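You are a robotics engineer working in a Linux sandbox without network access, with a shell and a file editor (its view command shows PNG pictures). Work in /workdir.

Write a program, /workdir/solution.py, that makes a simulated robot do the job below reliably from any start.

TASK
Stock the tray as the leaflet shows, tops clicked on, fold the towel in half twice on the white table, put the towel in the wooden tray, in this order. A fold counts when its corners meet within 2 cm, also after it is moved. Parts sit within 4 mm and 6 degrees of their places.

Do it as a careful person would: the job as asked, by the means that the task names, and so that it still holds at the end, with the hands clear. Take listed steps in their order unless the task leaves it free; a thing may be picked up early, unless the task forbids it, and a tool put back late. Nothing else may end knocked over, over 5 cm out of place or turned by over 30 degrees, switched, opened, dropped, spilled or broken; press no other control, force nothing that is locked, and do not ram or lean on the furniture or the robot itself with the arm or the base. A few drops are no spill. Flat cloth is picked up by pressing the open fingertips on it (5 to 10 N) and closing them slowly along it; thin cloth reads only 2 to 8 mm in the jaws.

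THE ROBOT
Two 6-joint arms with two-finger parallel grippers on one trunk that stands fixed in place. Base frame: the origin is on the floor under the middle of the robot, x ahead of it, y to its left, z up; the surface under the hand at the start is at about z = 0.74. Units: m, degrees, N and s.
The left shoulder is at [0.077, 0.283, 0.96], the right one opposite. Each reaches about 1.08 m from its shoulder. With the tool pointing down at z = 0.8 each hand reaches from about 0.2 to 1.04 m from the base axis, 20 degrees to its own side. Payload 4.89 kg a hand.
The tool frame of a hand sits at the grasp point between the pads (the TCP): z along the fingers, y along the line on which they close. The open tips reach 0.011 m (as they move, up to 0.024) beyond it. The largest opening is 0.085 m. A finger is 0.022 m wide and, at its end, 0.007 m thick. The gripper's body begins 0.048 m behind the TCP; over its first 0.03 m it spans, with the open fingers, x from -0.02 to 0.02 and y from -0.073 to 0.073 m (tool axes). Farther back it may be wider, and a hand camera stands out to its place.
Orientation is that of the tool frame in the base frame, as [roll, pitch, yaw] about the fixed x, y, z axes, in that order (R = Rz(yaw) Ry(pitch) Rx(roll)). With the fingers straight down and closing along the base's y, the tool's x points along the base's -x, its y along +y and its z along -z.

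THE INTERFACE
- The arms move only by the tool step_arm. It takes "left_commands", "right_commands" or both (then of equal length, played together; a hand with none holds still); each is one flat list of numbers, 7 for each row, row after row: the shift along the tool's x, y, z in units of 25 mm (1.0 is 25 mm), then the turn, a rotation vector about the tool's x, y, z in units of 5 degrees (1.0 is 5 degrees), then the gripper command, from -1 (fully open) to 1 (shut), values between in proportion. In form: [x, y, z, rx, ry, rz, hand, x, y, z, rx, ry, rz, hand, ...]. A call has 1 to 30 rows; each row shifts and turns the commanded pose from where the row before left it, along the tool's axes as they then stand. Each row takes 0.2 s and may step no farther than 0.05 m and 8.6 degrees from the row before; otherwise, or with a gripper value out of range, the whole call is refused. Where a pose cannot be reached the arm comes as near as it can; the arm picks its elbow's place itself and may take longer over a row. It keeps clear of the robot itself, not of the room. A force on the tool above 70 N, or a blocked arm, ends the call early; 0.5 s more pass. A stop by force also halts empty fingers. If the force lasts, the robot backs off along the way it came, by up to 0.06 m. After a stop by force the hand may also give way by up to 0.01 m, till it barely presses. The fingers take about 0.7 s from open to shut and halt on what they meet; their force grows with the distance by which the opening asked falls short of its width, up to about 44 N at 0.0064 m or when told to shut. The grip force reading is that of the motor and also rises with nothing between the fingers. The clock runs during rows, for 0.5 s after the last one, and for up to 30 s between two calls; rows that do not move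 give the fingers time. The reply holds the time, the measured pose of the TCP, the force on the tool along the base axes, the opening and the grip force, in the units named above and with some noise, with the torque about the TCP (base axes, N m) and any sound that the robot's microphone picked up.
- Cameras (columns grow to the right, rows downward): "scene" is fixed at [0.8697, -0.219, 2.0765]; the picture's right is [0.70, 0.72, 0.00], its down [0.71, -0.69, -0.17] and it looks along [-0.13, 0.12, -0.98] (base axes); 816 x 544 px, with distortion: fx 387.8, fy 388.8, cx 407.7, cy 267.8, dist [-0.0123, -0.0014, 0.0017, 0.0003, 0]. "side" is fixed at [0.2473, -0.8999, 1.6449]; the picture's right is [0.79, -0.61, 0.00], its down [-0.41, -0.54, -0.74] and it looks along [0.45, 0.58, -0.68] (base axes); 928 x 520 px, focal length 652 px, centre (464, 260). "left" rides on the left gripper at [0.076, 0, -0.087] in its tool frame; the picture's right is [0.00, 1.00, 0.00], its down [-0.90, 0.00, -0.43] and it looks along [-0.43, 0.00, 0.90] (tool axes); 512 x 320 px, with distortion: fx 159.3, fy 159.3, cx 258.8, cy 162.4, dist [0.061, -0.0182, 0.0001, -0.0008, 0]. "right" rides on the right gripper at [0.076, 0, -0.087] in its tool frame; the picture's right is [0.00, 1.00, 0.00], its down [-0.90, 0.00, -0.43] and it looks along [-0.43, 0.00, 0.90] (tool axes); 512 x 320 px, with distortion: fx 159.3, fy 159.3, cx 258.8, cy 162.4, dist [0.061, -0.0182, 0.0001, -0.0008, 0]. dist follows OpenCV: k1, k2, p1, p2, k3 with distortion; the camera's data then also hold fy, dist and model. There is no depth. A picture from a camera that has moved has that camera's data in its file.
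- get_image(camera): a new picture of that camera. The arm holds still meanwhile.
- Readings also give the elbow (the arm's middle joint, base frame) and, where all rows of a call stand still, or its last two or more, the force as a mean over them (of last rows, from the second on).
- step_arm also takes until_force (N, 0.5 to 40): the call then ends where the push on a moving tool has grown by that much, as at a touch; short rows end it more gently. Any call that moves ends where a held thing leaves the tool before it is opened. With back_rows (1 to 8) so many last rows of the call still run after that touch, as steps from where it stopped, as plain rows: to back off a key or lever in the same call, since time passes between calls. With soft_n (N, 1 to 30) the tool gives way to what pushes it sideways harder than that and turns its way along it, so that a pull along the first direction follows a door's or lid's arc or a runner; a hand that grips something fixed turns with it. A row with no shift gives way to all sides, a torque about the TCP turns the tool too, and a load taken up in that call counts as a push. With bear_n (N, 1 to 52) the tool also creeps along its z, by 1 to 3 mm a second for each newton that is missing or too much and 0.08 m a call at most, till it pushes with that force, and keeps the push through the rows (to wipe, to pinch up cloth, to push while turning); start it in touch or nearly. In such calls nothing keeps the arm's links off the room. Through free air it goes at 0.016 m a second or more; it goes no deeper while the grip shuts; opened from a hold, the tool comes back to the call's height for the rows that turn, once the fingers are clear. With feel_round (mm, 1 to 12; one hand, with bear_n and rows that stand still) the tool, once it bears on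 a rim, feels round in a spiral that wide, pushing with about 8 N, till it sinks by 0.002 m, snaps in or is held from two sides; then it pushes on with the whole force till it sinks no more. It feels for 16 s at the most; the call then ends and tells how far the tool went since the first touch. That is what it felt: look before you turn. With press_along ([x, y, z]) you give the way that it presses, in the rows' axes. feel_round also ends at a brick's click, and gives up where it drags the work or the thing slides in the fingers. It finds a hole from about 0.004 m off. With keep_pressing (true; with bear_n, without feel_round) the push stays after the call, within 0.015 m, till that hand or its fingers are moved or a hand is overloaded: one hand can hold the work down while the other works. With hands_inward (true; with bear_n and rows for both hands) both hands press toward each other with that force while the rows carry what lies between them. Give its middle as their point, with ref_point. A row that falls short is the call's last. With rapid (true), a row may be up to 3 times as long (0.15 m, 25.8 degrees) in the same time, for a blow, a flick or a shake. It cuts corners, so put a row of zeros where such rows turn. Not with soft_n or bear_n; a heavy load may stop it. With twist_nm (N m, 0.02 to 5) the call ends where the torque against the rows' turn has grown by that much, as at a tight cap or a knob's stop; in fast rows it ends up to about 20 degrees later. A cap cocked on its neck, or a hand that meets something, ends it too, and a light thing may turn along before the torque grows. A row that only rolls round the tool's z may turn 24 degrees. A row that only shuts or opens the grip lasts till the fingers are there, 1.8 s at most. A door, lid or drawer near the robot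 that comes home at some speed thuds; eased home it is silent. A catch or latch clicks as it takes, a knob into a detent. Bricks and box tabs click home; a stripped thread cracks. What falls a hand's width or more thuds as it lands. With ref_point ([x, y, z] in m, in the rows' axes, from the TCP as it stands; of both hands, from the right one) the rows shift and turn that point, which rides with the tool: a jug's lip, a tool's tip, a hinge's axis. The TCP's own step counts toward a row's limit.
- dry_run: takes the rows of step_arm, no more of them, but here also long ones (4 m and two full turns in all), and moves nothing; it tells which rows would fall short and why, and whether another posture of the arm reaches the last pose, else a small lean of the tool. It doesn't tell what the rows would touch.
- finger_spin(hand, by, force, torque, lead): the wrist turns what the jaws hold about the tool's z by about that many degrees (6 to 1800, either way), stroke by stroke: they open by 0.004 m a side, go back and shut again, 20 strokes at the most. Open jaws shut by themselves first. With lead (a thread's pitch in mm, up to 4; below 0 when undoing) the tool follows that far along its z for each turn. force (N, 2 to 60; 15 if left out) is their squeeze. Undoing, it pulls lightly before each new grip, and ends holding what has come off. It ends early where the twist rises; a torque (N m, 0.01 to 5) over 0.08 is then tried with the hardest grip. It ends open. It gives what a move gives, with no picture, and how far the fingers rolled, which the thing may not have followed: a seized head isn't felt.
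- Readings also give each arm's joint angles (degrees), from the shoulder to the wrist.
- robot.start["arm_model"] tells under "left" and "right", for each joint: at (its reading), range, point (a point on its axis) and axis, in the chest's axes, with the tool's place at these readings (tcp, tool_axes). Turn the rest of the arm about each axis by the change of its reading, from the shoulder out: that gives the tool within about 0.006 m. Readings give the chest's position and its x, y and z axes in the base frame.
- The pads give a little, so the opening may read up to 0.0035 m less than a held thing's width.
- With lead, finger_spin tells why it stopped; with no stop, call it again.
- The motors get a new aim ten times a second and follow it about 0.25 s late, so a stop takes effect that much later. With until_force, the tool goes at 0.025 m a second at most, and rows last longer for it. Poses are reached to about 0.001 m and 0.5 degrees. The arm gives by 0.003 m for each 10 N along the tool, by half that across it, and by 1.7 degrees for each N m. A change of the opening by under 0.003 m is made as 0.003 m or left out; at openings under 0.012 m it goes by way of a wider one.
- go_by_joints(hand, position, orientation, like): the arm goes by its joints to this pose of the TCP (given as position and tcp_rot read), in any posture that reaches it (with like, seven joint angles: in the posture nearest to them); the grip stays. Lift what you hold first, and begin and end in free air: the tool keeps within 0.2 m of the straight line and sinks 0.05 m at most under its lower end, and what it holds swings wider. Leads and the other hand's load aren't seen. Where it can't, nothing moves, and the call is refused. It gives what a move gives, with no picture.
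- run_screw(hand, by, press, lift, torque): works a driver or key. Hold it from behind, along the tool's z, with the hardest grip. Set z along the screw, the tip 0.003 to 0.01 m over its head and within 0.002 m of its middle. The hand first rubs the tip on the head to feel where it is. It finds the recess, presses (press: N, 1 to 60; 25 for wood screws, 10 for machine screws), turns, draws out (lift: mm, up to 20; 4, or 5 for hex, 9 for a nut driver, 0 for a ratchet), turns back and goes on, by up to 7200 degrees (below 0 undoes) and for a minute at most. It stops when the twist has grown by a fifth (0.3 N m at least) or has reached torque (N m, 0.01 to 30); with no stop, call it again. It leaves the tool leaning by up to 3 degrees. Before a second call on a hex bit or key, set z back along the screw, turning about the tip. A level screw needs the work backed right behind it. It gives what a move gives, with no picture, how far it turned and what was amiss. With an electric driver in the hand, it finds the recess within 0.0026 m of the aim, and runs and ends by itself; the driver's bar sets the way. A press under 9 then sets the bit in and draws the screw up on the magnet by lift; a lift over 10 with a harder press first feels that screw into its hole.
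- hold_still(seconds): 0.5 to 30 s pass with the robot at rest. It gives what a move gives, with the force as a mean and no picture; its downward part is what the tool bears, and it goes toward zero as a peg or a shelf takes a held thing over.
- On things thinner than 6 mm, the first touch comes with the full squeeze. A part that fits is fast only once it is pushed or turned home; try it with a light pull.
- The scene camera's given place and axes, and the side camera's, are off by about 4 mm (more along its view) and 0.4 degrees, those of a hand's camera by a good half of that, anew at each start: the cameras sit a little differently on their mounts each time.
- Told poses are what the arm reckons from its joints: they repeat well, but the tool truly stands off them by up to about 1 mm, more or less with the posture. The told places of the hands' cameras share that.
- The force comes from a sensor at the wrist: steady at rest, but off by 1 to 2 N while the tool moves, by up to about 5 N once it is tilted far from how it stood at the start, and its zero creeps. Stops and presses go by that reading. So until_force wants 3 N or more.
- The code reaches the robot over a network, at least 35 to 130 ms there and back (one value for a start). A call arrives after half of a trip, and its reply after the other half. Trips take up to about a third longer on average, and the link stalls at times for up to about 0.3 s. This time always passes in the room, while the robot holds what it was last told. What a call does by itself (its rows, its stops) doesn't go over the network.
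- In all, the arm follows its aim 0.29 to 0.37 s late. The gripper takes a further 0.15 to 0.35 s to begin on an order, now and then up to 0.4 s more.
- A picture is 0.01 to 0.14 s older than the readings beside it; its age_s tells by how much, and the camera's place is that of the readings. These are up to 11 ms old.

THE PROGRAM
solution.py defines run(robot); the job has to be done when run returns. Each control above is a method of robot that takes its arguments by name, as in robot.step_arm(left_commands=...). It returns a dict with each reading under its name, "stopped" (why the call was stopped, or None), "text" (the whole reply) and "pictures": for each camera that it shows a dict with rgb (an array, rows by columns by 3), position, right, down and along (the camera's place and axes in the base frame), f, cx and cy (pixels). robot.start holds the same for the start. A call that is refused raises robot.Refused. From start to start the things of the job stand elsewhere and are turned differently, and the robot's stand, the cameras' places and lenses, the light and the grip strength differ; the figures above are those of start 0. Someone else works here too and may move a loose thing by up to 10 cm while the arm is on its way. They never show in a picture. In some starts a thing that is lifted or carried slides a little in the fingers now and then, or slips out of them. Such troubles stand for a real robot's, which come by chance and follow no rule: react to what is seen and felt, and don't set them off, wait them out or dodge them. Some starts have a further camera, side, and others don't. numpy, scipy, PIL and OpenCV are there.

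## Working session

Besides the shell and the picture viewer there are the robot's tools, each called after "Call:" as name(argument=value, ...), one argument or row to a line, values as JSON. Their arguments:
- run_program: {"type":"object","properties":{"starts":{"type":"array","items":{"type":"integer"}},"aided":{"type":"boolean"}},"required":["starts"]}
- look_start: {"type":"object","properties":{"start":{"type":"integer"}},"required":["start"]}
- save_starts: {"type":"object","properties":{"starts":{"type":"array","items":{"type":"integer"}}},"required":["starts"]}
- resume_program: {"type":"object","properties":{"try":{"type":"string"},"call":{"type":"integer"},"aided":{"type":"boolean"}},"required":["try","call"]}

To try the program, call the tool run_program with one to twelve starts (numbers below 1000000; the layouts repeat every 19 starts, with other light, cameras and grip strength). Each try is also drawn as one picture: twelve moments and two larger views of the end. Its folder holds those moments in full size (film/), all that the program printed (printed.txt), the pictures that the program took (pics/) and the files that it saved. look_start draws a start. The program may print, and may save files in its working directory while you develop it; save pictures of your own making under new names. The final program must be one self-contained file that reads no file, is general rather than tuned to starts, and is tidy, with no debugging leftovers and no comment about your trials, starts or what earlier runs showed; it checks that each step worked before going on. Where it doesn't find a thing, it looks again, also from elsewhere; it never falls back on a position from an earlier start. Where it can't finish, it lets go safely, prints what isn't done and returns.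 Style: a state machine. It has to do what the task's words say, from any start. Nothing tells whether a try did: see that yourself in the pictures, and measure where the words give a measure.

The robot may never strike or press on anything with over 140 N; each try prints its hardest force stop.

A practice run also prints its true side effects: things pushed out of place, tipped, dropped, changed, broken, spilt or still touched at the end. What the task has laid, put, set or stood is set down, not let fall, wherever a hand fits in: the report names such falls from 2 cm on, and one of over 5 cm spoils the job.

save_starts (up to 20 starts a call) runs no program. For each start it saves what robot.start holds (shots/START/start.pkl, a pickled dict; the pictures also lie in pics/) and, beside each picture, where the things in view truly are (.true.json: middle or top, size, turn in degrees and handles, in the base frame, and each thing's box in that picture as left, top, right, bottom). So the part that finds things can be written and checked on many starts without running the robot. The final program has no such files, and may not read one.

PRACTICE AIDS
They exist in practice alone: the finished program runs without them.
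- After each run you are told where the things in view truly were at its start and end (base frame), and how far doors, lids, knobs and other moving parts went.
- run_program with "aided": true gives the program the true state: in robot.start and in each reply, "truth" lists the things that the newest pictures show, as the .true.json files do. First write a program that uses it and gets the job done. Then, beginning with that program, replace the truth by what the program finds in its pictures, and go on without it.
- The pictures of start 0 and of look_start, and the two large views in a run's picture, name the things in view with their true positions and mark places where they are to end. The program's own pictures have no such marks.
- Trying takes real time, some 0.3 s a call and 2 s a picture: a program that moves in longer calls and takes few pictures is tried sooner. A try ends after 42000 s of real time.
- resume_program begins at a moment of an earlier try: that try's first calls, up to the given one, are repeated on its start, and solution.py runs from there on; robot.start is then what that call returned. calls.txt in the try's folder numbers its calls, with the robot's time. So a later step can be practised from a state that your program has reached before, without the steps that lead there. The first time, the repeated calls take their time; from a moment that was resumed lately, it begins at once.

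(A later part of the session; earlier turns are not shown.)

```bash
cd /workdir && cat dev/src/f_cloth.py && cat dev/hooks.py && cat dev/t_scoop.py && python dev/t_scoop.py 026
```

```text
# ---------------------------------------------------------------- seeing the towel

LONG, SHORT, CHECK = 0.44, 0.293, 0.0493
LONG_MARGINS, SHORT_MARGINS = (0.0075, 0.039), (0.015, 0.0305)     # from an edge to the first stripe along it
PATTERNS = [(a, b)[::order] for a in LONG_MARGINS for b in SHORT_MARGINS for order in (1, -1)]


def largest(mask, link):
    """The largest patch of a mask, its pieces linked over the kernel link."""
    count, labels, stats, _ = cv2.connectedComponentsWithStats(cv2.dilate(np.uint8(mask), link))
    return mask & (labels == 1 + stats[1:, cv2.CC_STAT_AREA].argmax()) if count > 1 else mask


def edge_ways(outward):
    """The ways out over the two edges of a corner that points toward this bearing."""
    return np.array([heading(outward + a)[:2] for a in (-45, 45)])


@dataclass
class Corner:
    point: np.ndarray
    pattern: tuple      # the margins at the edges to the right and to the left of the way in which it points
    flaw: float         # the area (mm2) on which the stripes are not as on a flat corner

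    @property
    def neat(self):
        return self.flaw < 50


class Cloth:
    """The towel as a view sees it lying round a point."""

    def __init__(self, view, point, reach=0.2):
        self.chart, self.z = Chart(point - reach, point + reach, 0.001), point[2]
        colours, self.seen = self.chart.draw(view, self.z)
        self.red = redness(colours) * self.seen
        stripes = largest(cv2.morphologyEx(np.uint8(self.red > 0.055), cv2.MORPH_OPEN, self.chart.disc(0.002)) > 0, self.chart.disc(0.004))
        smooth, ring = cv2.GaussianBlur(self.red, (0, 0), 1.2), cv2.circle(np.zeros((51, 51), np.uint8), (25, 25), 25, 1)
        _, _, stats, middles = cv2.connectedComponentsWithStats(np.uint8(stripes & (smooth > np.clip(1.7 * cv2.dilate(smooth, ring), 0.1, 0.33))))
        self.crossings = self.chart.low + middles[1:][stats[1:, cv2.CC_STAT_AREA] > 70, ::-1] * self.chart.step
        self.points = self.chart.xy[stripes]
        self.there = len(self.points) > 150

    def extreme(self, outward):
        """The red point that stands out farthest toward this bearing."""
        if not self.there:
            raise Trouble("the towel is not where it should be")
        return at(self.points[np.argsort(self.points @ heading(outward)[:2])[-12:]].mean(0), self.z)

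    def outline(self, outward):
        """The corner of all that is red, for cloth that lies about square to the table."""
        near = self.points[np.linalg.norm(self.points - self.extreme(outward)[:2], axis=1) < 0.065]
        signs = np.sign(heading(outward)[:2])
        return at(np.sort(near * signs, axis=0)[-10:].mean(0) * signs, self.z)

    def crossing(self, near):
        if not len(self.crossings):
            raise Trouble("the towel's checks are not to be seen")
        return self.crossings[np.linalg.norm(self.crossings - near, axis=1).argmin()]

    def fit(self, crossing, outward, pattern, border):
        """The corner of this pattern beyond a crossing. border: the width that is to be bare round it."""
        ways = edge_ways(outward)
        steps = np.array([crossing - self.crossing(crossing - CHECK * way) for way in ways]) / CHECK
        if np.linalg.norm(steps - ways, axis=1).max() > 0.5 or min(pattern) < 0:
            return Corner(self.extreme(outward), pattern, np.inf)
        point = crossing + pattern @ unit(steps)
        inside = np.stack(np.meshgrid(*[np.arange(-border, a + CHECK + 0.008, 0.001) for a in pattern]), -1)
        off = np.abs((inside - pattern + CHECK / 2) % CHECK - CHECK / 2).min(-1)
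        places = crossing + (pattern - inside) @ steps
        red, seen = self.chart.read(self.red, places), self.chart.read(self.seen, places) > 0.5
        stripe, bare = (off < 0.005) & (inside.min(-1) > 0.003), (off > 0.0115) | (inside.min(-1) < -0.003)
        wrong = stripe & seen & (red < 0.025) | bare & (red > 0.06)
        return Corner(at(point, self.z), pattern, np.count_nonzero(wrong))

    def corner(self, outward):
        """The corner of a single layer that points toward this bearing."""
        crossing = self.crossing(1000 * heading(outward)[:2])
        best = min((self.fit(crossing, outward, pattern, 0.02) for pattern in PATTERNS), key=lambda corner: corner.flaw)
        return best if best.neat else Corner(self.extreme(180 + (outward - 180) * 2 / 3), best.pattern, best.flaw)

    def stacked(self, outward):
        """The corner of several layers that points toward this bearing. Its stripes may be five times as flawed."""
        point, ways = self.outline(outward), edge_ways(outward)
        crossing = self.crossing(point[:2] - 0.037 * ways.sum(0))
        pattern = tuple(ways @ (point[:2] - crossing))
        corner = self.fit(crossing, outward, pattern, 0.02)
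        return Corner(point, pattern, corner.flaw / 5)

    def uppermost(self, outward, near, pattern):
        """The corner of the uppermost layer, which has this pattern and lies near that point."""
        return self.fit(self.crossing(near[:2] - pattern @ edge_ways(outward)), outward, pattern, 0.0)

    def skew(self, near):
        """By how many degrees the stripes near a point are turned from the base's axes."""
        close = self.crossings[np.linalg.norm(self.crossings - near[:2], axis=1) < 0.125] @ [1, 1j]
        steps = (close[:, None] - close).ravel()
        return np.degrees(np.angle(np.sum(steps[np.abs(np.abs(steps) - CHECK) < 0.006] ** 4))) / 4

    def flattened(self, outward, near, pattern):
        """Where a corner that droops or is held up near that point would lie flat, told from the crossings well inside it."""
        ways = edge_ways(outward + self.skew(near))
        inner = near[:2] - (np.array(pattern) + CHECK) @ ways
        close = self.crossings[np.linalg.norm(self.crossings - self.crossing(inner), axis=1) < 0.08]
        return near + at(np.median(((close - inner) @ ways.T + CHECK / 2) % CHECK - CHECK / 2, axis=0) @ ways, 0)

    def beyond(self, side, tip, pattern):
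        """How far the corner that is held at tip reaches beyond it, ahead and to the left, along the stripes."""
        axes = turn(UP, self.skew(tip))
        ahead = (self.flattened(45 * side, at(tip + [0.025, 0.015 * side, 0], self.z), pattern) - tip) @ axes[:, 0]
        along, across = ((self.points - tip[:2]) @ axes[:2, :2]).T
        return ahead, side * np.sort(side * across[(along > -0.1) & (along < -0.025)])[-20:].mean()


def hanging(view, top):
    """The rays to the stripes of the cloth that hangs from top, and where they pass its plumb line; None if it is not seen."""
    red = cv2.morphologyEx(np.uint8((redness(view.rgb / view.white) > 0.07) * view.free), cv2.MORPH_OPEN, np.ones((2, 2)))
    rays, ahead = view.rays(np.dstack(np.indices(red.shape, float)[::-1])), at(top - view.position, 0)
    points = view.position + rays * (ahead @ ahead / np.maximum(rays @ ahead, 1e-6))[..., None]
    cloth = largest((red > 0) & (np.linalg.norm((points - top)[..., :2], axis=-1) < 0.13) & (points[..., 2] > top[2] - 0.55), np.ones((25, 25)))
    return points[cloth] if np.count_nonzero(cloth) > 100 else None


def lowest_end(views, top):
    """Where the stripes of the cloth that hangs from top end, and how wide each view sees it just above."""
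    rows, ends, widths = list(0.05 * np.c_[np.eye(2), top[:2]]), [], []
    for view in views:
        points = hanging(view, top)
        if points is None:
            return None, []
        end = points[np.argsort(points[:, 2])[:15]].mean(0)
        across = unit(np.cross(UP, end - view.position))
        rows.append([*across[:2], across @ end])
        ends.append(end)
        widths.append(np.ptp(points[points[:, 2] < end[2] + 0.03] @ across))
    xy = np.linalg.lstsq(np.array(rows)[:, :2], np.array(rows)[:, 2], rcond=None)[0]
    heights = [v.position[2] + (end - v.position)[2] * apart(xy, v.position) / apart(end, v.position) for v, end in zip(views, ends)]
    return at(xy, np.median(heights)), widths


# ======== development hooks
import time as _time, pickle as _pickle, functools as _ft, os as _os, traceback as _tb
_LOG = open('log.txt', 'w'); _T0 = _time.time(); _J = []; _N = [0]; _LIMIT = [4200]
def log(*a):
    print(f'[{_time.time()-_T0:.0f}|{_J[0].rig.reply["time"] if _J else 0:.0f}|c{_N[0]}]', *a, file=_LOG, flush=True)
def _mm(v): return np.round(np.array(v) * 1000, 1).tolist()
class _Robot:
    def __init__(s, r): s.r = r; s.start = r.start; s.truth = r.start.get('truth'); s.n = 0
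    def __getattr__(s, k):
        f = getattr(s.r, k)
        def g(**kw):
            if _time.time() - _T0 > _LIMIT[0]: raise TimeoutError('dev time limit')
            r = f(**kw); _N[0] += 1
            if k == 'get_image':
                s.truth = r.get('truth'); s.n += 1
                return r
            if k == 'dry_run':
                log('    dry_run', r['text'][:150]); return r
            extra = [l[:170] for l in r['text'].split('\n') if not l.startswith(('left_', 'right_', 'chest', 'time')) and 'joints allow' not in l and 'as was asked' not in l]
            opts = {a: b for a, b in kw.items() if 'commands' not in a and a != 'press_along'}
            hs = [h for h in HANDS if h + '_commands' in kw] or HANDS
            log('   ', k, len(kw.get(hs[0] + '_commands', [])) // 7, opts or '', *[f"{h[0].upper()} {_mm(r[h+'_position'])} F{r[h+'_contact_force']} w{r[h+'_width']*1000:.1f}" for h in hs], extra or '')
            return r
        return g
    Refused = property(lambda s: s.r.Refused)
def _wrap(cls, name, after=None):
    f = getattr(cls, name)
    @_ft.wraps(f)
    def g(self, *a, **k):
        if after is None: log('STATE', name, getattr(self, 'steps', [])[:1])
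        try: r = f(self, *a, **k)
        except Trouble as t:
            log('TROUBLE in', name, t); raise
        if after: after(self, r, *a, **k)
        return r
    setattr(cls, name, g)
_TN = {'oil': 'oil cruet', 'vinegar': 'vinegar cruet', 'salt': 'salt shaker', 'pepper': 'pepper shaker', 'top': 'shaker top', 'pourer': 'pourer'}
def _err(self, part):
    T = [t for t in (self.rig.robot.truth or []) if t['name'] == _TN[part.name] and 'centre' in t]
    if not T: return ''
    c = part.point(part.kind.shape.height / 2); t = min(T, key=lambda t: np.linalg.norm(c - t['centre']))
    return f"err {_mm(c - t['centre'])} tilt {t['tilt']}"
def _save_view(self, v, camera):
    k = self.rig.robot.n
    st = dict(v.__dict__); st['rgb'] = v.rgb.astype(np.uint8); st['free'] = v.free > 0; del st['slopes']
    st.update(camera=camera, poses={h: self.rig.pose(h) for h in HANDS}, widths={h: self.rig.width(h) for h in HANDS}, truth=self.rig.robot.truth)
    _os.makedirs('views', exist_ok=True); _pickle.dump(st, open(f'views/{k:03d}.pkl', 'wb')); log('    view', k, camera)
_wrap(Worker, 'view', _save_view)
_wrap(Worker, 'examine', lambda s, r, hand, part, *a, **k: log('  examine', hand, part.name, r, _mm(part.foot), f'dir {bearing(part.axes[:,2]):.0f} score {part.score:.2f}', _err(s, part)))
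_wrap(Worker, 'lower', lambda s, r, *a, **k: log('  lower', _mm(r)))
_wrap(Stocker, 'inventory', lambda s, r, views: log('  inventory', [(p.name, _mm(p.foot[:2]), round(float(p.score), 2)) for p in s.room.loose], 'tray', np.round(s.room.tray, 4), 'table', np.round(s.room.table, 4), {k: _mm(m) for k, m in s.mount.items()}))
def _towel():
    for t in _J[0].rig.robot.truth or []:
        if t['name'] == 'towel' and 'own_corners' in t: return np.array(t['own_corners'])
def _i(v): return np.round(np.array(v) * 1000).astype(int).tolist()
def _near(p):
    c = _towel()
    if c is None: return ''
    k = np.linalg.norm(c - p, axis=1).argmin(); return f'c{k} err {_i(p - c[k])}'
_wrap(Cloth, 'corner', lambda s, r, o: log('  corner', o, _i(r.point), r.pattern, 'flaw', r.flaw, _near(r.point)))
_wrap(Cloth, 'uppermost', lambda s, r, o, n, p: log('  uppermost', o, _i(r.point), _i(r.pattern), 'flaw', r.flaw, _near(r.point)))
_wrap(Cloth, 'stacked', lambda s, r, o: log('  stacked', o, _i(r.point), _i(r.pattern), 'flaw', r.flaw, _near(r.point)))
_wrap(Cloth, 'flattened', lambda s, r, o, n, p: log('  flattened', o, _i(r), 'near', _i(n), _near(r)))
_wrap(Cloth, 'beyond', lambda s, r, *a: log('  beyond', _i(r)))
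_wrap(ClothWorker, 'stretch', lambda s, r, most: log('  stretch', _i(r)))
_wrap(ClothWorker, 'pinch', lambda s, r, hand, p, *a: log('  pinch', hand, r, _i(p), _mm(s.rig.width(hand))))
_wrap(ClothWorker, 'scoop', lambda s, r, l: log('  scoop', r, [_mm(s.rig.width(h)) for h in HANDS]))
_le = lowest_end
def lowest_end(views, top):
    r = _le(views, top)
    if len(views) > 1: log('  lowest_end', r[0] is not None and (_i(r[0]), _i(top[2] - r[0][2]), _near(r[0])), _i(r[1]))
    return r
def _truth(self, *a):
    if not self.rig.robot.start.get('truth') and not _os.environ.get('PICS'): return
    for cam in ('scene', 'side'):
        if cam in self.rig.robot.start['pictures']:
            self.view(cam); c = _towel()
            if c is not None: break
    if c is None: return log('  TRUE none')
    hs = []
    for h in HANDS:
        if self.holds(h):
            d = c - self.tip(h); k = np.linalg.norm(d, axis=1).argmin(); hs.append(f'{h[0].upper()}:c{k}{_i(d[k] @ self.rig.pose(h)[1])}')
    log('  TRUE', str(_i(c - self.spot(0))).replace(' ', ''), *hs)
_TOWEL = 'hang take_tip lay_diagonal take_flap spread leave_flat take_edge lay_out fold_over turn_round stow finish uncover'.split()
for _n in STATES:
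    if _n in _TOWEL: _wrap(Job, _n, _truth)
    _wrap(Job, _n)
def _dump(job, name):
    room = dict(job.room.__dict__); room['loose'] = [p.__dict__ for p in room['loose']]; 
    rest = {k: v for k, v in job.__dict__.items() if k in ('fallen', 'grips', 'lines', 'holder', 'rounds', 'turns', 'folds', 'points', 'stack', 'neat', 'lag', 'skew', 'unrolled', 'dip', 'pinches', 'missed')}
    cs = {k: {h: c.__dict__ for h, c in getattr(job, k).items()} for k in ('corners', 'under', 'laid')}
    _pickle.dump(dict(room=room, mount=job.mount, steps=job.steps, opening=job.rig.opening, rest=rest, cs=cs), open(name, 'wb'))
def _load(job, name):
    d = _pickle.load(open(name, 'rb')); job.room = Room(None, None, None, None); job.room.__dict__.update(d['room'])
    job.room.loose = [Part(**p) for p in job.room.loose]
    job.mount, job.steps, job.rig.opening = d['mount'], d['steps'], d['opening']
    job.__dict__.update(d.get('rest', {}))
    for k, v in d.get('cs', {}).items(): setattr(job, k, {h: Corner(**c) for h, c in v.items()})
def _dumping(name):
    f = getattr(Job, name)
    @_ft.wraps(f)
    def g(self):
        _dump(self, f'state_{_N[0]}.pkl'); return f(self)
    setattr(Job, name, g)
for _n in 'choose survey gather hang lay_diagonal spread take_edge lay_out check_fold turn_round stow'.split(): _dumping(_n)
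def run(robot):
    job = Job(_Robot(robot)); _J.append(job)
    try: job.run()
    except Exception:
        log(_tb.format_exc()); print(_tb.format_exc()[-300:])
def _resume(robot, file, state, patience=1, prep=None):
    global _T0; _T0 = _time.time()
    global PATIENCE
    PATIENCE = patience
    job = Job(_Robot(robot)); _J.append(job); _load(job, '/workdir/runs/' + file)
    job.rig.opening = {h: job.rig.width(h) if job.rig.width(h) > 0.012 else 0.0 for h in HANDS}
    if prep: prep(job)
    job.overview = getattr(job, state)
    try: job.run()
    except Exception:
        log(_tb.format_exc()); print(_tb.format_exc()[-300:])
def _auto(robot, cases, patience=1, prep=None):
    """cases: (run, call, state); picks the one whose time fits"""
    def when(run, call): return float(open(f'/workdir/runs/{run}/calls.txt').read().split('\n')[call - 1].split()[1])
    run, call, state = min(cases, key=lambda c: abs(when(*c[:2]) - robot.start['time']))
    _resume(robot, f'{run}/state_{call}.pkl', state, patience, prep)
import sys,re,os; sys.path.insert(0,'/workdir/dev')
from ld import *
from at import views_of
def tow(run,k):
    d=pickle.load(open(f'/workdir/runs/{run}/views/{k:03d}.pkl','rb'))
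    return [np.array(t['own_corners']) for t in d['truth'] if 'own_corners' in t][:1],d
rows=[]
for d in sorted(glob.glob('/workdir/runs/*_start*')):
    run=os.path.basename(d)
    if run[:3] not in sys.argv[1:]: continue
    L=open(d+'/log.txt').read(); V=views_of(run)
    for m in re.finditer(r'\|c(\d+)\]\s+scoop (\w+) (.*)',L):
        c=int(m.group(1)); o=state(states(run)[-1]).spot(0)
        e=re.findall(r'\|c(\d+)\] STATE take_edge',L[:m.start()])[-1]; folds=pickle.load(open(f'{d}/state_{e}.pkl','rb'))['rest']['folds']
        A,_=tow(run,[k for cc,k,cam in V if cc<c][-1]); nxt=[k for cc,k,cam in V if cc>c][:2]
        B,v=tow(run,nxt[0])
        if not B: B,v=tow(run,nxt[1])
        if not A or not B: continue
        A,B=A[0]-o,B[0]-o; touched='stopped' in ''.join(L[:m.start()].split('\n')[-6:])
        for h,w in zip(HANDS,eval(m.group(3))):
            p,R=v['poses'][h]; tip=p+R[:,2]*.025-o; dip=np.degrees(np.arctan2(-R[2,2],R[0,2])); u=np.array([np.cos(np.radians(dip)),0,-np.sin(np.radians(dip))])
            for k in range(4):
                if np.linalg.norm(B[k]-tip)<.04: rows.append((folds,k%2,int(A[k,2]*1000),f'{run[:3]}_{run[9:]}:{c} {h[0]} c{k} dip {dip:.0f} {"T" if touched else " "} before x {A[k,0]*1000:4.0f} z {A[k,2]*1000:4.0f} y {(A[k,1]-tip[1])*SIDE[h]*1000:3.0f} -> depth {(tip-B[k])@u*1000:3.0f} y {(B[k,1]-tip[1])*SIDE[h]*1000:3.0f} w {w} tip {tip[0]*1000:.0f},{tip[2]*1000:.0f}'))
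for r in sorted(rows): print(r[0],r[3])
0 026_43:689 r c2 dip 50   before x  -11 z  -14 y  21 -> depth  18 y  21 w 1.9 tip 5,11
0 026_44:600 l c0 dip 50   before x  -12 z  -14 y  22 -> depth  25 y  14 w 2.1 tip 5,11
0 026_40:517 r c0 dip 50   before x  -11 z  -13 y  19 -> depth  23 y  15 w 2.1 tip 5,11
0 026_39:830 l c0 dip 50   before x  -13 z  -12 y  23 -> depth  12 y  19 w 1.6 tip 6,11
0 026_42:547 l c2 dip 50   before x  -14 z  -10 y  22 -> depth  22 y  16 w 2.0 tip 5,11
0 026_49:572 r c0 dip 50   before x  -12 z  -10 y  22 -> depth  23 y  17 w 2.0 tip 6,10
0 026_41:471 l c0 dip 50   before x  -16 z   -9 y  21 -> depth  18 y  10 w 2.0 tip 5,12
0 026_44:670 l c0 dip 50   before x  -14 z   -9 y  21 -> depth  14 y  16 w 1.5 tip 4,11
0 026_46:721 r c0 dip 50   before x  -14 z   -9 y  23 -> depth  -1 y  16 w 0.4 tip 5,12
0 026_38:449 l c0 dip 54   before x  -13 z   -8 y  23 -> depth  12 y  19 w 1.5 tip 4,11
0 026_48:404 l c2 dip 50   before x  -16 z   -4 y  24 -> depth   8 y  19 w 2.0 tip 4,11
0 026_38:480 r c2 dip 50   before x  -15 z   -3 y  22 -> depth   2 y  16 w 2.1 tip 5,11
0 026_39:681 l c0 dip 50   before x  -14 z   -3 y  24 -> depth  22 y  17 w 1.6 tip 5,11
0 026_42:372 l c0 dip 50   before x  -16 z   -3 y  21 -> depth   4 y  11 w 2.0 tip 5,11
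0 026_49:686 r c2 dip 50   before x  -15 z   -3 y  22 -> depth  13 y  20 w 1.6 tip 5,10
0 026_39:383 l c2 dip 50   before x  -17 z   -2 y  22 -> depth  15 y  17 w 1.6 tip 5,11
0 026_47:482 l c0 dip 50   before x  -16 z   -2 y  21 -> depth -21 y  21 w 0.0 tip -22,20
0 026_39:795 r c2 dip 50   before x  -17 z   -1 y  22 -> depth  11 y  18 w 1.6 tip 6,11
0 026_43:726 l c0 dip 50   before x  -15 z   -1 y  21 -> depth   2 y  14 w 1.6 tip 5,11
0 026_47:647 l c0 dip 50   before x  -16 z   -1 y  21 -> depth  28 y  11 w 2.1 tip 5,11
0 026_44:826 r c0 dip 50   before x  -13 z    1 y  21 -> depth   4 y  16 w 2.1 tip 5,10
0 026_45:530 l c2 dip 50   before x  -13 z    1 y  20 -> depth   9 y  15 w 1.6 tip 5,11
0 026_46:874 l c2 dip 50   before x  -13 z    1 y  21 -> depth   2 y  16 w 0.8 tip 5,10
0 026_46:632 r c0 dip 50   before x  -11 z    4 y  21 -> depth   2 y  11 w 1.2 tip 5,10
0 026_42:423 r c2 dip 50   before x  -18 z    8 y  19 -> depth -13 y  20 w 0.0 tip -22,20
0 026_42:403 r c2 dip 50   before x  -19 z   12 y  20 -> depth -12 y  18 w 0.0 tip -22,19
0 026_44:826 l c1 dip 50   before x   -2 z  -16 y  16 -> depth  26 y   5 w 2.1 tip 5,10
0 026_40:517 l c1 dip 50   before x  -13 z  -13 y  20 -> depth  22 y  11 w 2.1 tip 5,11
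0 026_39:681 r c1 dip 50   before x  -13 z  -12 y -17 -> depth  14 y -19 w 2.4 tip 5,11
0 026_45:530 r c3 dip 50   before x  -13 z  -12 y  20 -> depth  26 y   8 w 1.9 tip 6,11
0 026_43:689 l c3 dip 50   before x  -11 z  -10 y  21 -> depth  14 y  14 w 1.6 tip 5,11
0 026_38:480 l c3 dip 50   before x  -11 z   -9 y  19 -> depth  21 y  10 w 1.5 tip 5,10
0 026_46:632 l c1 dip 50   before x  -17 z   -9 y  22 -> depth  21 y  11 w 1.6 tip 5,11
0 026_49:572 l c1 dip 50   before x  -16 z   -8 y  21 -> depth  23 y  12 w 1.6 tip 5,12
0 026_42:547 r c3 dip 50   before x  -15 z   -7 y  21 -> depth  14 y  16 w 1.5 tip 5,11
0 026_46:721 l c1 dip 50   before x  -17 z   -7 y  23 -> depth  17 y  15 w 1.6 tip 5,11
0 026_48:404 r c3 dip 50   before x  -14 z   -5 y  20 -> depth  19 y  12 w 1.7 tip 5,10
0 026_43:726 r c1 dip 50   before x  -15 z   -4 y  24 -> depth  19 y  15 w 1.6 tip 5,10
0 026_47:647 r c1 dip 50   before x  -19 z   -4 y  22 -> depth  26 y  10 w 2.1 tip 4,11
0 026_49:686 l c3 dip 50   before x  -15 z   -3 y  21 -> depth   3 y   4 w 1.2 tip 5,12
0 026_39:795 l c3 dip 50   before x  -16 z   -2 y  20 -> depth  23 y  11 w 1.6 tip 5,11
0 026_39:383 r c3 dip 50   before x  -14 z   -1 y  21 -> depth  17 y  14 w 1.6 tip 5,11
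0 026_42:403 l c3 dip 50   before x  -15 z   -1 y  22 -> depth -17 y  21 w 1.5 tip -23,20
0 026_47:482 r c1 dip 50   before x  -19 z    0 y  24 -> depth -16 y  14 w 1.7 tip -23,21
0 026_42:423 l c3 dip 50   before x  -17 z    3 y  21 -> depth  -9 y  15 w 0.0 tip -23,20
0 026_44:600 r c1 dip 50   before x  -18 z    3 y  22 -> depth  -6 y  -1 w 0.9 tip 5,11
0 026_39:830 r c1 dip 50   before x  -18 z    5 y  19 -> depth  19 y  -8 w 1.6 tip 6,11
0 026_41:471 r c1 dip 50   before x  -15 z    5 y  21 -> depth  17 y  12 w 1.6 tip 5,11
0 026_44:670 r c1 dip 50   before x  -17 z    5 y  20 -> depth  -0 y   2 w 2.1 tip 5,11
0 026_46:874 r c3 dip 50   before x  -15 z    7 y  23 -> depth   7 y  16 w 1.6 tip 4,10
1 026_41:513 l c2 dip 50   before x  -17 z   -8 y  21 -> depth  24 y  17 w 3.1 tip 5,11
1 026_42:589 l c0 dip 50   before x  -15 z   -2 y  19 -> depth  18 y  15 w 2.7 tip 5,11
1 026_44:712 l c2 dip 50   before x  -17 z   -2 y  20 -> depth  23 y  17 w 2.7 tip 5,11
1 026_47:689 l c2 dip 50   before x  -17 z   -2 y  21 -> depth  20 y  15 w 2.3 tip 5,12
1 026_43:768 l c2 dip 50   before x  -12 z   -1 y  20 -> depth  15 y  17 w 2.9 tip 6,13
1 026_38:523 l c2 dip 54   before x  -17 z    0 y  21 -> depth  19 y  17 w 2.5 tip 5,10
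1 026_39:425 l c0 dip 50   before x  -12 z    1 y  17 -> depth   9 y  11 w 2.9 tip 6,12
1 026_40:559 l c0 dip 50   before x  -14 z    1 y  18 -> depth  18 y  15 w 2.3 tip 5,11
1 026_45:572 l c0 dip 50   before x  -12 z    1 y  17 -> depth  10 y  15 w 2.9 tip 5,13
1 026_48:446 l c0 dip 50   before x  -12 z    1 y  20 -> depth  10 y  19 w 2.3 tip 5,11
1 026_49:728 l c2 dip 50   before x  -17 z    9 y  23 -> depth  17 y  18 w 2.4 tip 6,11
1 026_49:728 l c1 dip 50   before x   -8 z   -2 y  23 -> depth  14 y  21 w 2.4 tip 6,11
1 026_42:589 l c3 dip 50   before x  -16 z   -1 y  18 -> depth  24 y  10 w 2.7 tip 5,11
1 026_38:523 l c1 dip 54   before x  -15 z    0 y  23 -> depth  17 y  20 w 2.5 tip 5,10
1 026_40:559 l c3 dip 50   before x  -14 z    0 y  20 -> depth  16 y  17 w 2.3 tip 5,11
1 026_43:768 l c1 dip 50   before x  -13 z    0 y  25 -> depth  25 y  14 w 2.9 tip 6,13
1 026_47:689 l c1 dip 50   before x  -16 z    0 y  21 -> depth  24 y  10 w 2.3 tip 5,12
1 026_39:425 l c3 dip 50   before x  -16 z    3 y  20 -> depth  25 y   5 w 2.9 tip 6,12
1 026_45:572 l c3 dip 50   before x  -12 z    3 y  17 -> depth  23 y   9 w 2.9 tip 5,13
1 026_48:446 l c3 dip 50   before x  -12 z    3 y  18 -> depth  10 y  12 w 2.3 tip 5,11
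1 026_41:513 l c1 dip 50   before x  -15 z    6 y  20 -> depth  27 y  13 w 3.1 tip 5,11
1 026_44:712 l c1 dip 50   before x   -9 z   14 y   6 -> depth  17 y  -3 w 2.7 tip 5,11
2 026_48:483 l c2 dip 49   before x  -18 z   -9 y  16 -> depth  18 y  11 w 4.1 tip 5,13
2 026_42:626 l c2 dip 50   before x  -17 z   -2 y  21 -> depth  19 y  17 w 4.4 tip 5,12
2 026_42:626 l c0 dip 50   before x  -19 z    0 y  19 -> depth  25 y  14 w 4.4 tip 5,12
2 026_45:609 l c2 dip 49   before x  -13 z    0 y  18 -> depth  14 y  16 w 4.3 tip 6,14
2 026_41:550 l c0 dip 50   before x  -10 z    1 y  23 -> depth   8 y  21 w 4.3 tip 5,13
2 026_47:726 l c0 dip 50   before x   -8 z    1 y  26 -> depth  10 y  24 w 4.0 tip 5,13
2 026_45:609 l c0 dip 49   before x   -9 z    2 y  18 -> depth  17 y  15 w 4.3 tip 6,14
2 026_49:765 l c0 dip 50   before x  -17 z    2 y  18 -> depth  19 y  15 w 4.8 tip 6,11
2 026_40:596 l c2 dip 50   before x  -13 z    3 y  16 -> depth  13 y  12 w 3.9 tip 5,11
2 026_38:561 l c0 dip 53   before x  -10 z    4 y  32 -> depth  11 y  27 w 4.7 tip 5,13
2 026_41:550 l c2 dip 50   before x  -17 z    4 y  21 -> depth  21 y  16 w 4.3 tip 5,13
2 026_48:483 l c0 dip 49   before x  -16 z    4 y  20 -> depth  18 y  16 w 4.1 tip 5,13
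2 026_47:726 l c2 dip 50   before x  -17 z    5 y  21 -> depth  22 y  16 w 4.0 tip 5,13
2 026_38:561 l c2 dip 53   before x  -17 z    6 y  17 -> depth  26 y  11 w 4.7 tip 5,13
2 026_40:596 l c0 dip 50   before x  -16 z    6 y  17 -> depth  20 y  12 w 3.9 tip 5,11
2 026_49:765 l c2 dip 50   before x  -13 z    9 y  20 -> depth  18 y  16 w 4.8 tip 6,11
2 026_48:483 l c1 dip 49   before x  -18 z   -2 y   7 -> depth  19 y   3 w 4.1 tip 5,13
2 026_42:626 l c1 dip 50   before x  -18 z   -1 y  17 -> depth  22 y  12 w 4.4 tip 5,12
2 026_40:596 l c1 dip 50   before x  -14 z    1 y  25 -> depth  12 y  21 w 3.9 tip 5,11
2 026_49:765 l c3 dip 50   before x  -15 z    1 y  22 -> depth  13 y  20 w 4.8 tip 6,11
2 026_38:561 l c3 dip 53   before x   -5 z    2 y  32 -> depth   7 y  27 w 4.7 tip 5,13
2 026_42:626 l c3 dip 50   before x  -18 z    2 y  17 -> depth  25 y  12 w 4.4 tip 5,12
2 026_45:609 l c1 dip 49   before x  -20 z    2 y   4 -> depth  24 y  -2 w 4.3 tip 6,14
2 026_41:550 l c3 dip 50   before x  -14 z    3 y  19 -> depth  17 y  15 w 4.3 tip 5,13
2 026_47:726 l c3 dip 50   before x  -11 z    3 y  20 -> depth  15 y  16 w 4.0 tip 5,13
2 026_49:765 l c1 dip 50   before x  -12 z    3 y  22 -> depth  17 y  18 w 4.8 tip 6,11
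2 026_38:561 l c1 dip 53   before x  -20 z    4 y  18 -> depth  26 y  11 w 4.7 tip 5,13
2 026_40:596 l c3 dip 50   before x  -18 z    4 y  19 -> depth  20 y  13 w 3.9 tip 5,11
2 026_45:609 l c3 dip 49   before x  -14 z    5 y  16 -> depth  24 y  12 w 4.3 tip 6,14
2 026_48:483 l c3 dip 49   before x  -12 z    6 y  16 -> depth  17 y  12 w 4.1 tip 5,13
2 026_47:726 l c1 dip 50   before x  -16 z    7 y  19 -> depth  22 y  15 w 4.0 tip 5,13
2 026_41:550 l c1 dip 50   before x  -17 z   12 y  18 -> depth  22 y  15 w 4.3 tip 5,13
```

```bash
cd /workdir && grep -h "left the tool" runs/02[56]_*/log.txt | cut -c1-260 | head -50; grep -n "STATE take_edge" runs/026_start{42,46,48,38}/log.txt | head -30
```

```text
[1536|627|c327]     step_arm 30  L [545.4, 26.7, 887.2] F[0.7, 0.5, -0.1] w0.0 R [394.3, -432.0, 1155.1] F[0.3, -0.7, -0.9] w85.1 ['stopped in row 5 (left hand): the held thing left the tool; the commanded pose is now the measured one']
[546|238|c125]     step_arm 2  R [781.8, -166.0, 876.5] F[0.4, 1.1, -4.3] w30.1 ['stopped in row 2 (right hand): the held thing left the tool; the commanded pose is now the measured one']
[722|309|c161]     step_arm 2  R [783.2, -231.9, 876.8] F[0.1, 0.4, -4.1] w33.3 ['stopped in row 2 (right hand): the held thing left the tool; the commanded pose is now the measured one']
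[3981|942|c486]     step_arm 16  L [712.2, 275.3, 1177.5] F[-1.3, 0.2, 3.3] w0.8 R [714.5, 79.7, 1277.0] F[0.3, 0.3, -2.9] w1.9 ['stopped in row 16 (left hand): the held thing left the tool; the commanded pose is now the measured one']
[3981|946|c486] TROUBLE in swap the towel got away on its way (stopped in row 16 (left hand): the held thing left the tool; the commanded pose is now the measured one)
[8208|1736|c876]     step_arm 15  L [715.8, 274.1, 1177.4] F[-1.6, 0.4, 2.9] w3.2 R [713.5, 80.0, 1277.4] F[-0.1, 0.9, -4.3] w36.0 ['stopped in row 15 (right hand): the held thing left the tool; the commanded pose is now the measured one']
[8208|1740|c876] TROUBLE in swap the towel got away on its way (stopped in row 15 (right hand): the held thing left the tool; the commanded pose is now the measured one)
[223|92|c53]     step_arm 26  L [623.4, 170.4, 820.5] F[-0.2, 0.3, -0.2] w0.0 ['stopped in row 6 (left hand): the held thing left the tool; the commanded pose is now the measured one']
[223|94|c53] TROUBLE in hand_over a hand did not get where it should (stopped in row 6 (left hand): the held thing left the tool; the commanded pose is now the measured one)
[526|234|c129]     step_arm 30  R [666.7, -207.0, 792.3] F[0.7, 0.1, 0.2] w0.0 ['stopped in row 11 (right hand): the held thing left the tool; the commanded pose is now the measured one']
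[526|237|c129] TROUBLE in fit a hand did not get where it should (stopped in row 11 (right hand): the held thing left the tool; the commanded pose is now the measured one)
[3543|870|c439]     step_arm 30  L [539.4, 54.3, 877.1] F[-0.3, 1.0, -0.8] w0.0 R [392.1, -429.0, 1154.3] F[-1.0, -0.3, -1.0] w84.8 ['stopped in row 5 (left hand): the held thing left the tool; the commanded pose is now the measured one']
[995|426|c222]     step_arm 26  R [675.3, -265.2, 786.5] F[0.0, 0.0, 0.1] w3.3 ['stopped in row 12 (right hand): the held thing left the tool; the commanded pose is now the measured one']
[995|429|c222] TROUBLE in fit a hand did not get where it should (stopped in row 12 (right hand): the held thing left the tool; the commanded pose is now the measured one)
[5862|1205|c602]     step_arm 21  L [526.8, 197.0, 852.8] F[0.8, -0.1, -0.1] w2.1 R [526.9, -61.0, 851.1] F[0.1, 0.9, -0.2] w0.0 ['stopped in row 5 (right hand): the held thing left the tool; the commanded pose is now the measured one']
[5862|1207|c602] TROUBLE in lay_out the towel got away on its way (stopped in row 5 (right hand): the held thing left the tool; the commanded pose is now the measured one)
[5862|1207|c602] TROUBLE in lay_out the towel got away on its way (stopped in row 5 (right hand): the held thing left the tool; the commanded pose is now the measured one)
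[1678|678|c371]     step_arm 25  L [746.9, -70.2, 782.4] F[0.9, 1.4, 2.0] w19.9 ['stopped in row 22 (left hand): the held thing left the tool; the commanded pose is now the measured one']
[1678|683|c371] TROUBLE in hand_over a hand did not get where it should (stopped in row 22 (left hand): the held thing left the tool; the commanded pose is now the measured one)
[422|185|c99]     step_arm 30  R [579.9, -112.8, 797.8] F[0.0, -1.0, -0.5] w0.0 ['stopped in row 15 (right hand): the held thing left the tool; the commanded pose is now the measured one']
[422|189|c99] TROUBLE in fit a hand did not get where it should (stopped in row 15 (right hand): the held thing left the tool; the commanded pose is now the measured one)
[5508|1230|c647]     step_arm 22  L [515.8, 205.4, 869.5] F[-0.1, -2.7, 0.5] w1.6 R [478.4, -61.8, 878.4] F[-0.4, -2.3, -0.5] w0.0 ['stopped in row 12 (right hand): the held thing left the tool; the commanded pose is now the measured one']
[5508|1234|c647] TROUBLE in fold_over the towel got away on its way (stopped in row 12 (right hand): the held thing left the tool; the commanded pose is now the measured one)
[5508|1234|c647] TROUBLE in fold_over the towel got away on its way (stopped in row 12 (right hand): the held thing left the tool; the commanded pose is now the measured one)
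[6524|1393|c723]     step_arm 21  L [391.6, 187.4, 949.6] F[0.5, -1.2, -0.2] w1.6 R [393.3, -59.9, 948.8] F[-1.0, -0.9, -0.2] w0.0 ['stopped in row 9 (right hand): the held thing left the tool; the commanded pose is now the measured one']
[6524|1395|c723] TROUBLE in lay_out the towel got away on its way (stopped in row 9 (right hand): the held thing left the tool; the commanded pose is now the measured one)
[6524|1395|c723] TROUBLE in lay_out the towel got away on its way (stopped in row 9 (right hand): the held thing left the tool; the commanded pose is now the measured one)
[7900|1602|c811]     step_arm 23  L [618.1, 214.7, 1390.6] F[-0.1, -3.8, 1.2] w0.0 R [606.5, 54.4, 1143.1] F[-0.3, -4.0, -1.6] w1.6 ['stopped in row 11 (left hand): the held thing left the tool; the commanded pose is now the measured one']
[7900|1604|c811] TROUBLE in lay_diagonal the towel got away on its way (stopped in row 11 (left hand): the held thing left the tool; the commanded pose is now the measured one)
[7900|1604|c811] TROUBLE in lay_diagonal the towel got away on its way (stopped in row 11 (left hand): the held thing left the tool; the commanded pose is now the measured one)
[8773|1766|c889]     step_arm 21  L [436.5, 187.4, 845.4] F[-0.5, -2.9, 1.7] w0.0 R [459.4, -73.7, 840.5] F[-0.5, -3.2, 0.2] w1.6 ['stopped in row 15 (left hand): the held thing left the tool; the commanded pose is now the measured one']
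[8773|1771|c889] TROUBLE in fold_over the towel got away on its way (stopped in row 15 (left hand): the held thing left the tool; the commanded pose is now the measured one)
[8773|1771|c889] TROUBLE in fold_over the towel got away on its way (stopped in row 15 (left hand): the held thing left the tool; the commanded pose is now the measured one)
[475|196|c107]     step_arm 30  L [555.5, 16.5, 776.7] F[-0.6, -0.3, 0.4] w6.4 ['stopped in row 25 (left hand): the held thing left the tool; the commanded pose is now the measured one']
[475|201|c107] TROUBLE in hand_over a hand did not get where it should (stopped in row 25 (left hand): the held thing left the tool; the commanded pose is now the measured one)
[4832|1065|c504]     step_arm 22  L [591.9, 215.3, 1177.4] F[-1.0, 1.1, -1.0] w0.0 R [588.7, -159.3, 1162.0] F[0.1, -0.1, -0.8] w2.0 ['stopped in row 21 (left hand): the held thing left the tool; the commanded pose is now the measured one']
[4832|1070|c504] TROUBLE in lay_diagonal the towel got away on its way (stopped in row 21 (left hand): the held thing left the tool; the commanded pose is now the measured one)
[4832|1070|c504] TROUBLE in lay_diagonal the towel got away on its way (stopped in row 21 (left hand): the held thing left the tool; the commanded pose is now the measured one)
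runs/026_start42/log.txt:468:[2843|719|c349] STATE take_edge []
runs/026_start42/log.txt:518:[3181|786|c386] STATE take_edge []
runs/026_start42/log.txt:545:[3302|816|c406] STATE take_edge []
runs/026_start42/log.txt:572:[3410|844|c426] STATE take_edge []
runs/026_start42/log.txt:715:[4782|1058|c523] STATE take_edge []
runs/026_start42/log.txt:791:[5156|1143|c573] STATE take_edge []
runs/026_start42/log.txt:848:[5521|1200|c610] STATE take_edge []
runs/026_start46/log.txt:828:[5170|1178|c614] STATE take_edge []
runs/026_start46/log.txt:962:[6410|1366|c703] STATE take_edge []
runs/026_start46/log.txt:1187:[8544|1715|c856] STATE take_edge []
runs/026_start48/log.txt:505:[2502|716|c381] STATE take_edge []
runs/026_start48/log.txt:580:[2953|801|c430] STATE take_edge []
runs/026_start48/log.txt:637:[3249|858|c467] STATE take_edge []
runs/026_start38/log.txt:580:[3614|875|c432] STATE take_edge []
runs/026_start38/log.txt:623:[3918|933|c463] STATE take_edge []
runs/026_start38/log.txt:690:[4248|1011|c506] STATE take_edge []
runs/026_start38/log.txt:748:[4482|1067|c544] STATE take_edge []
```

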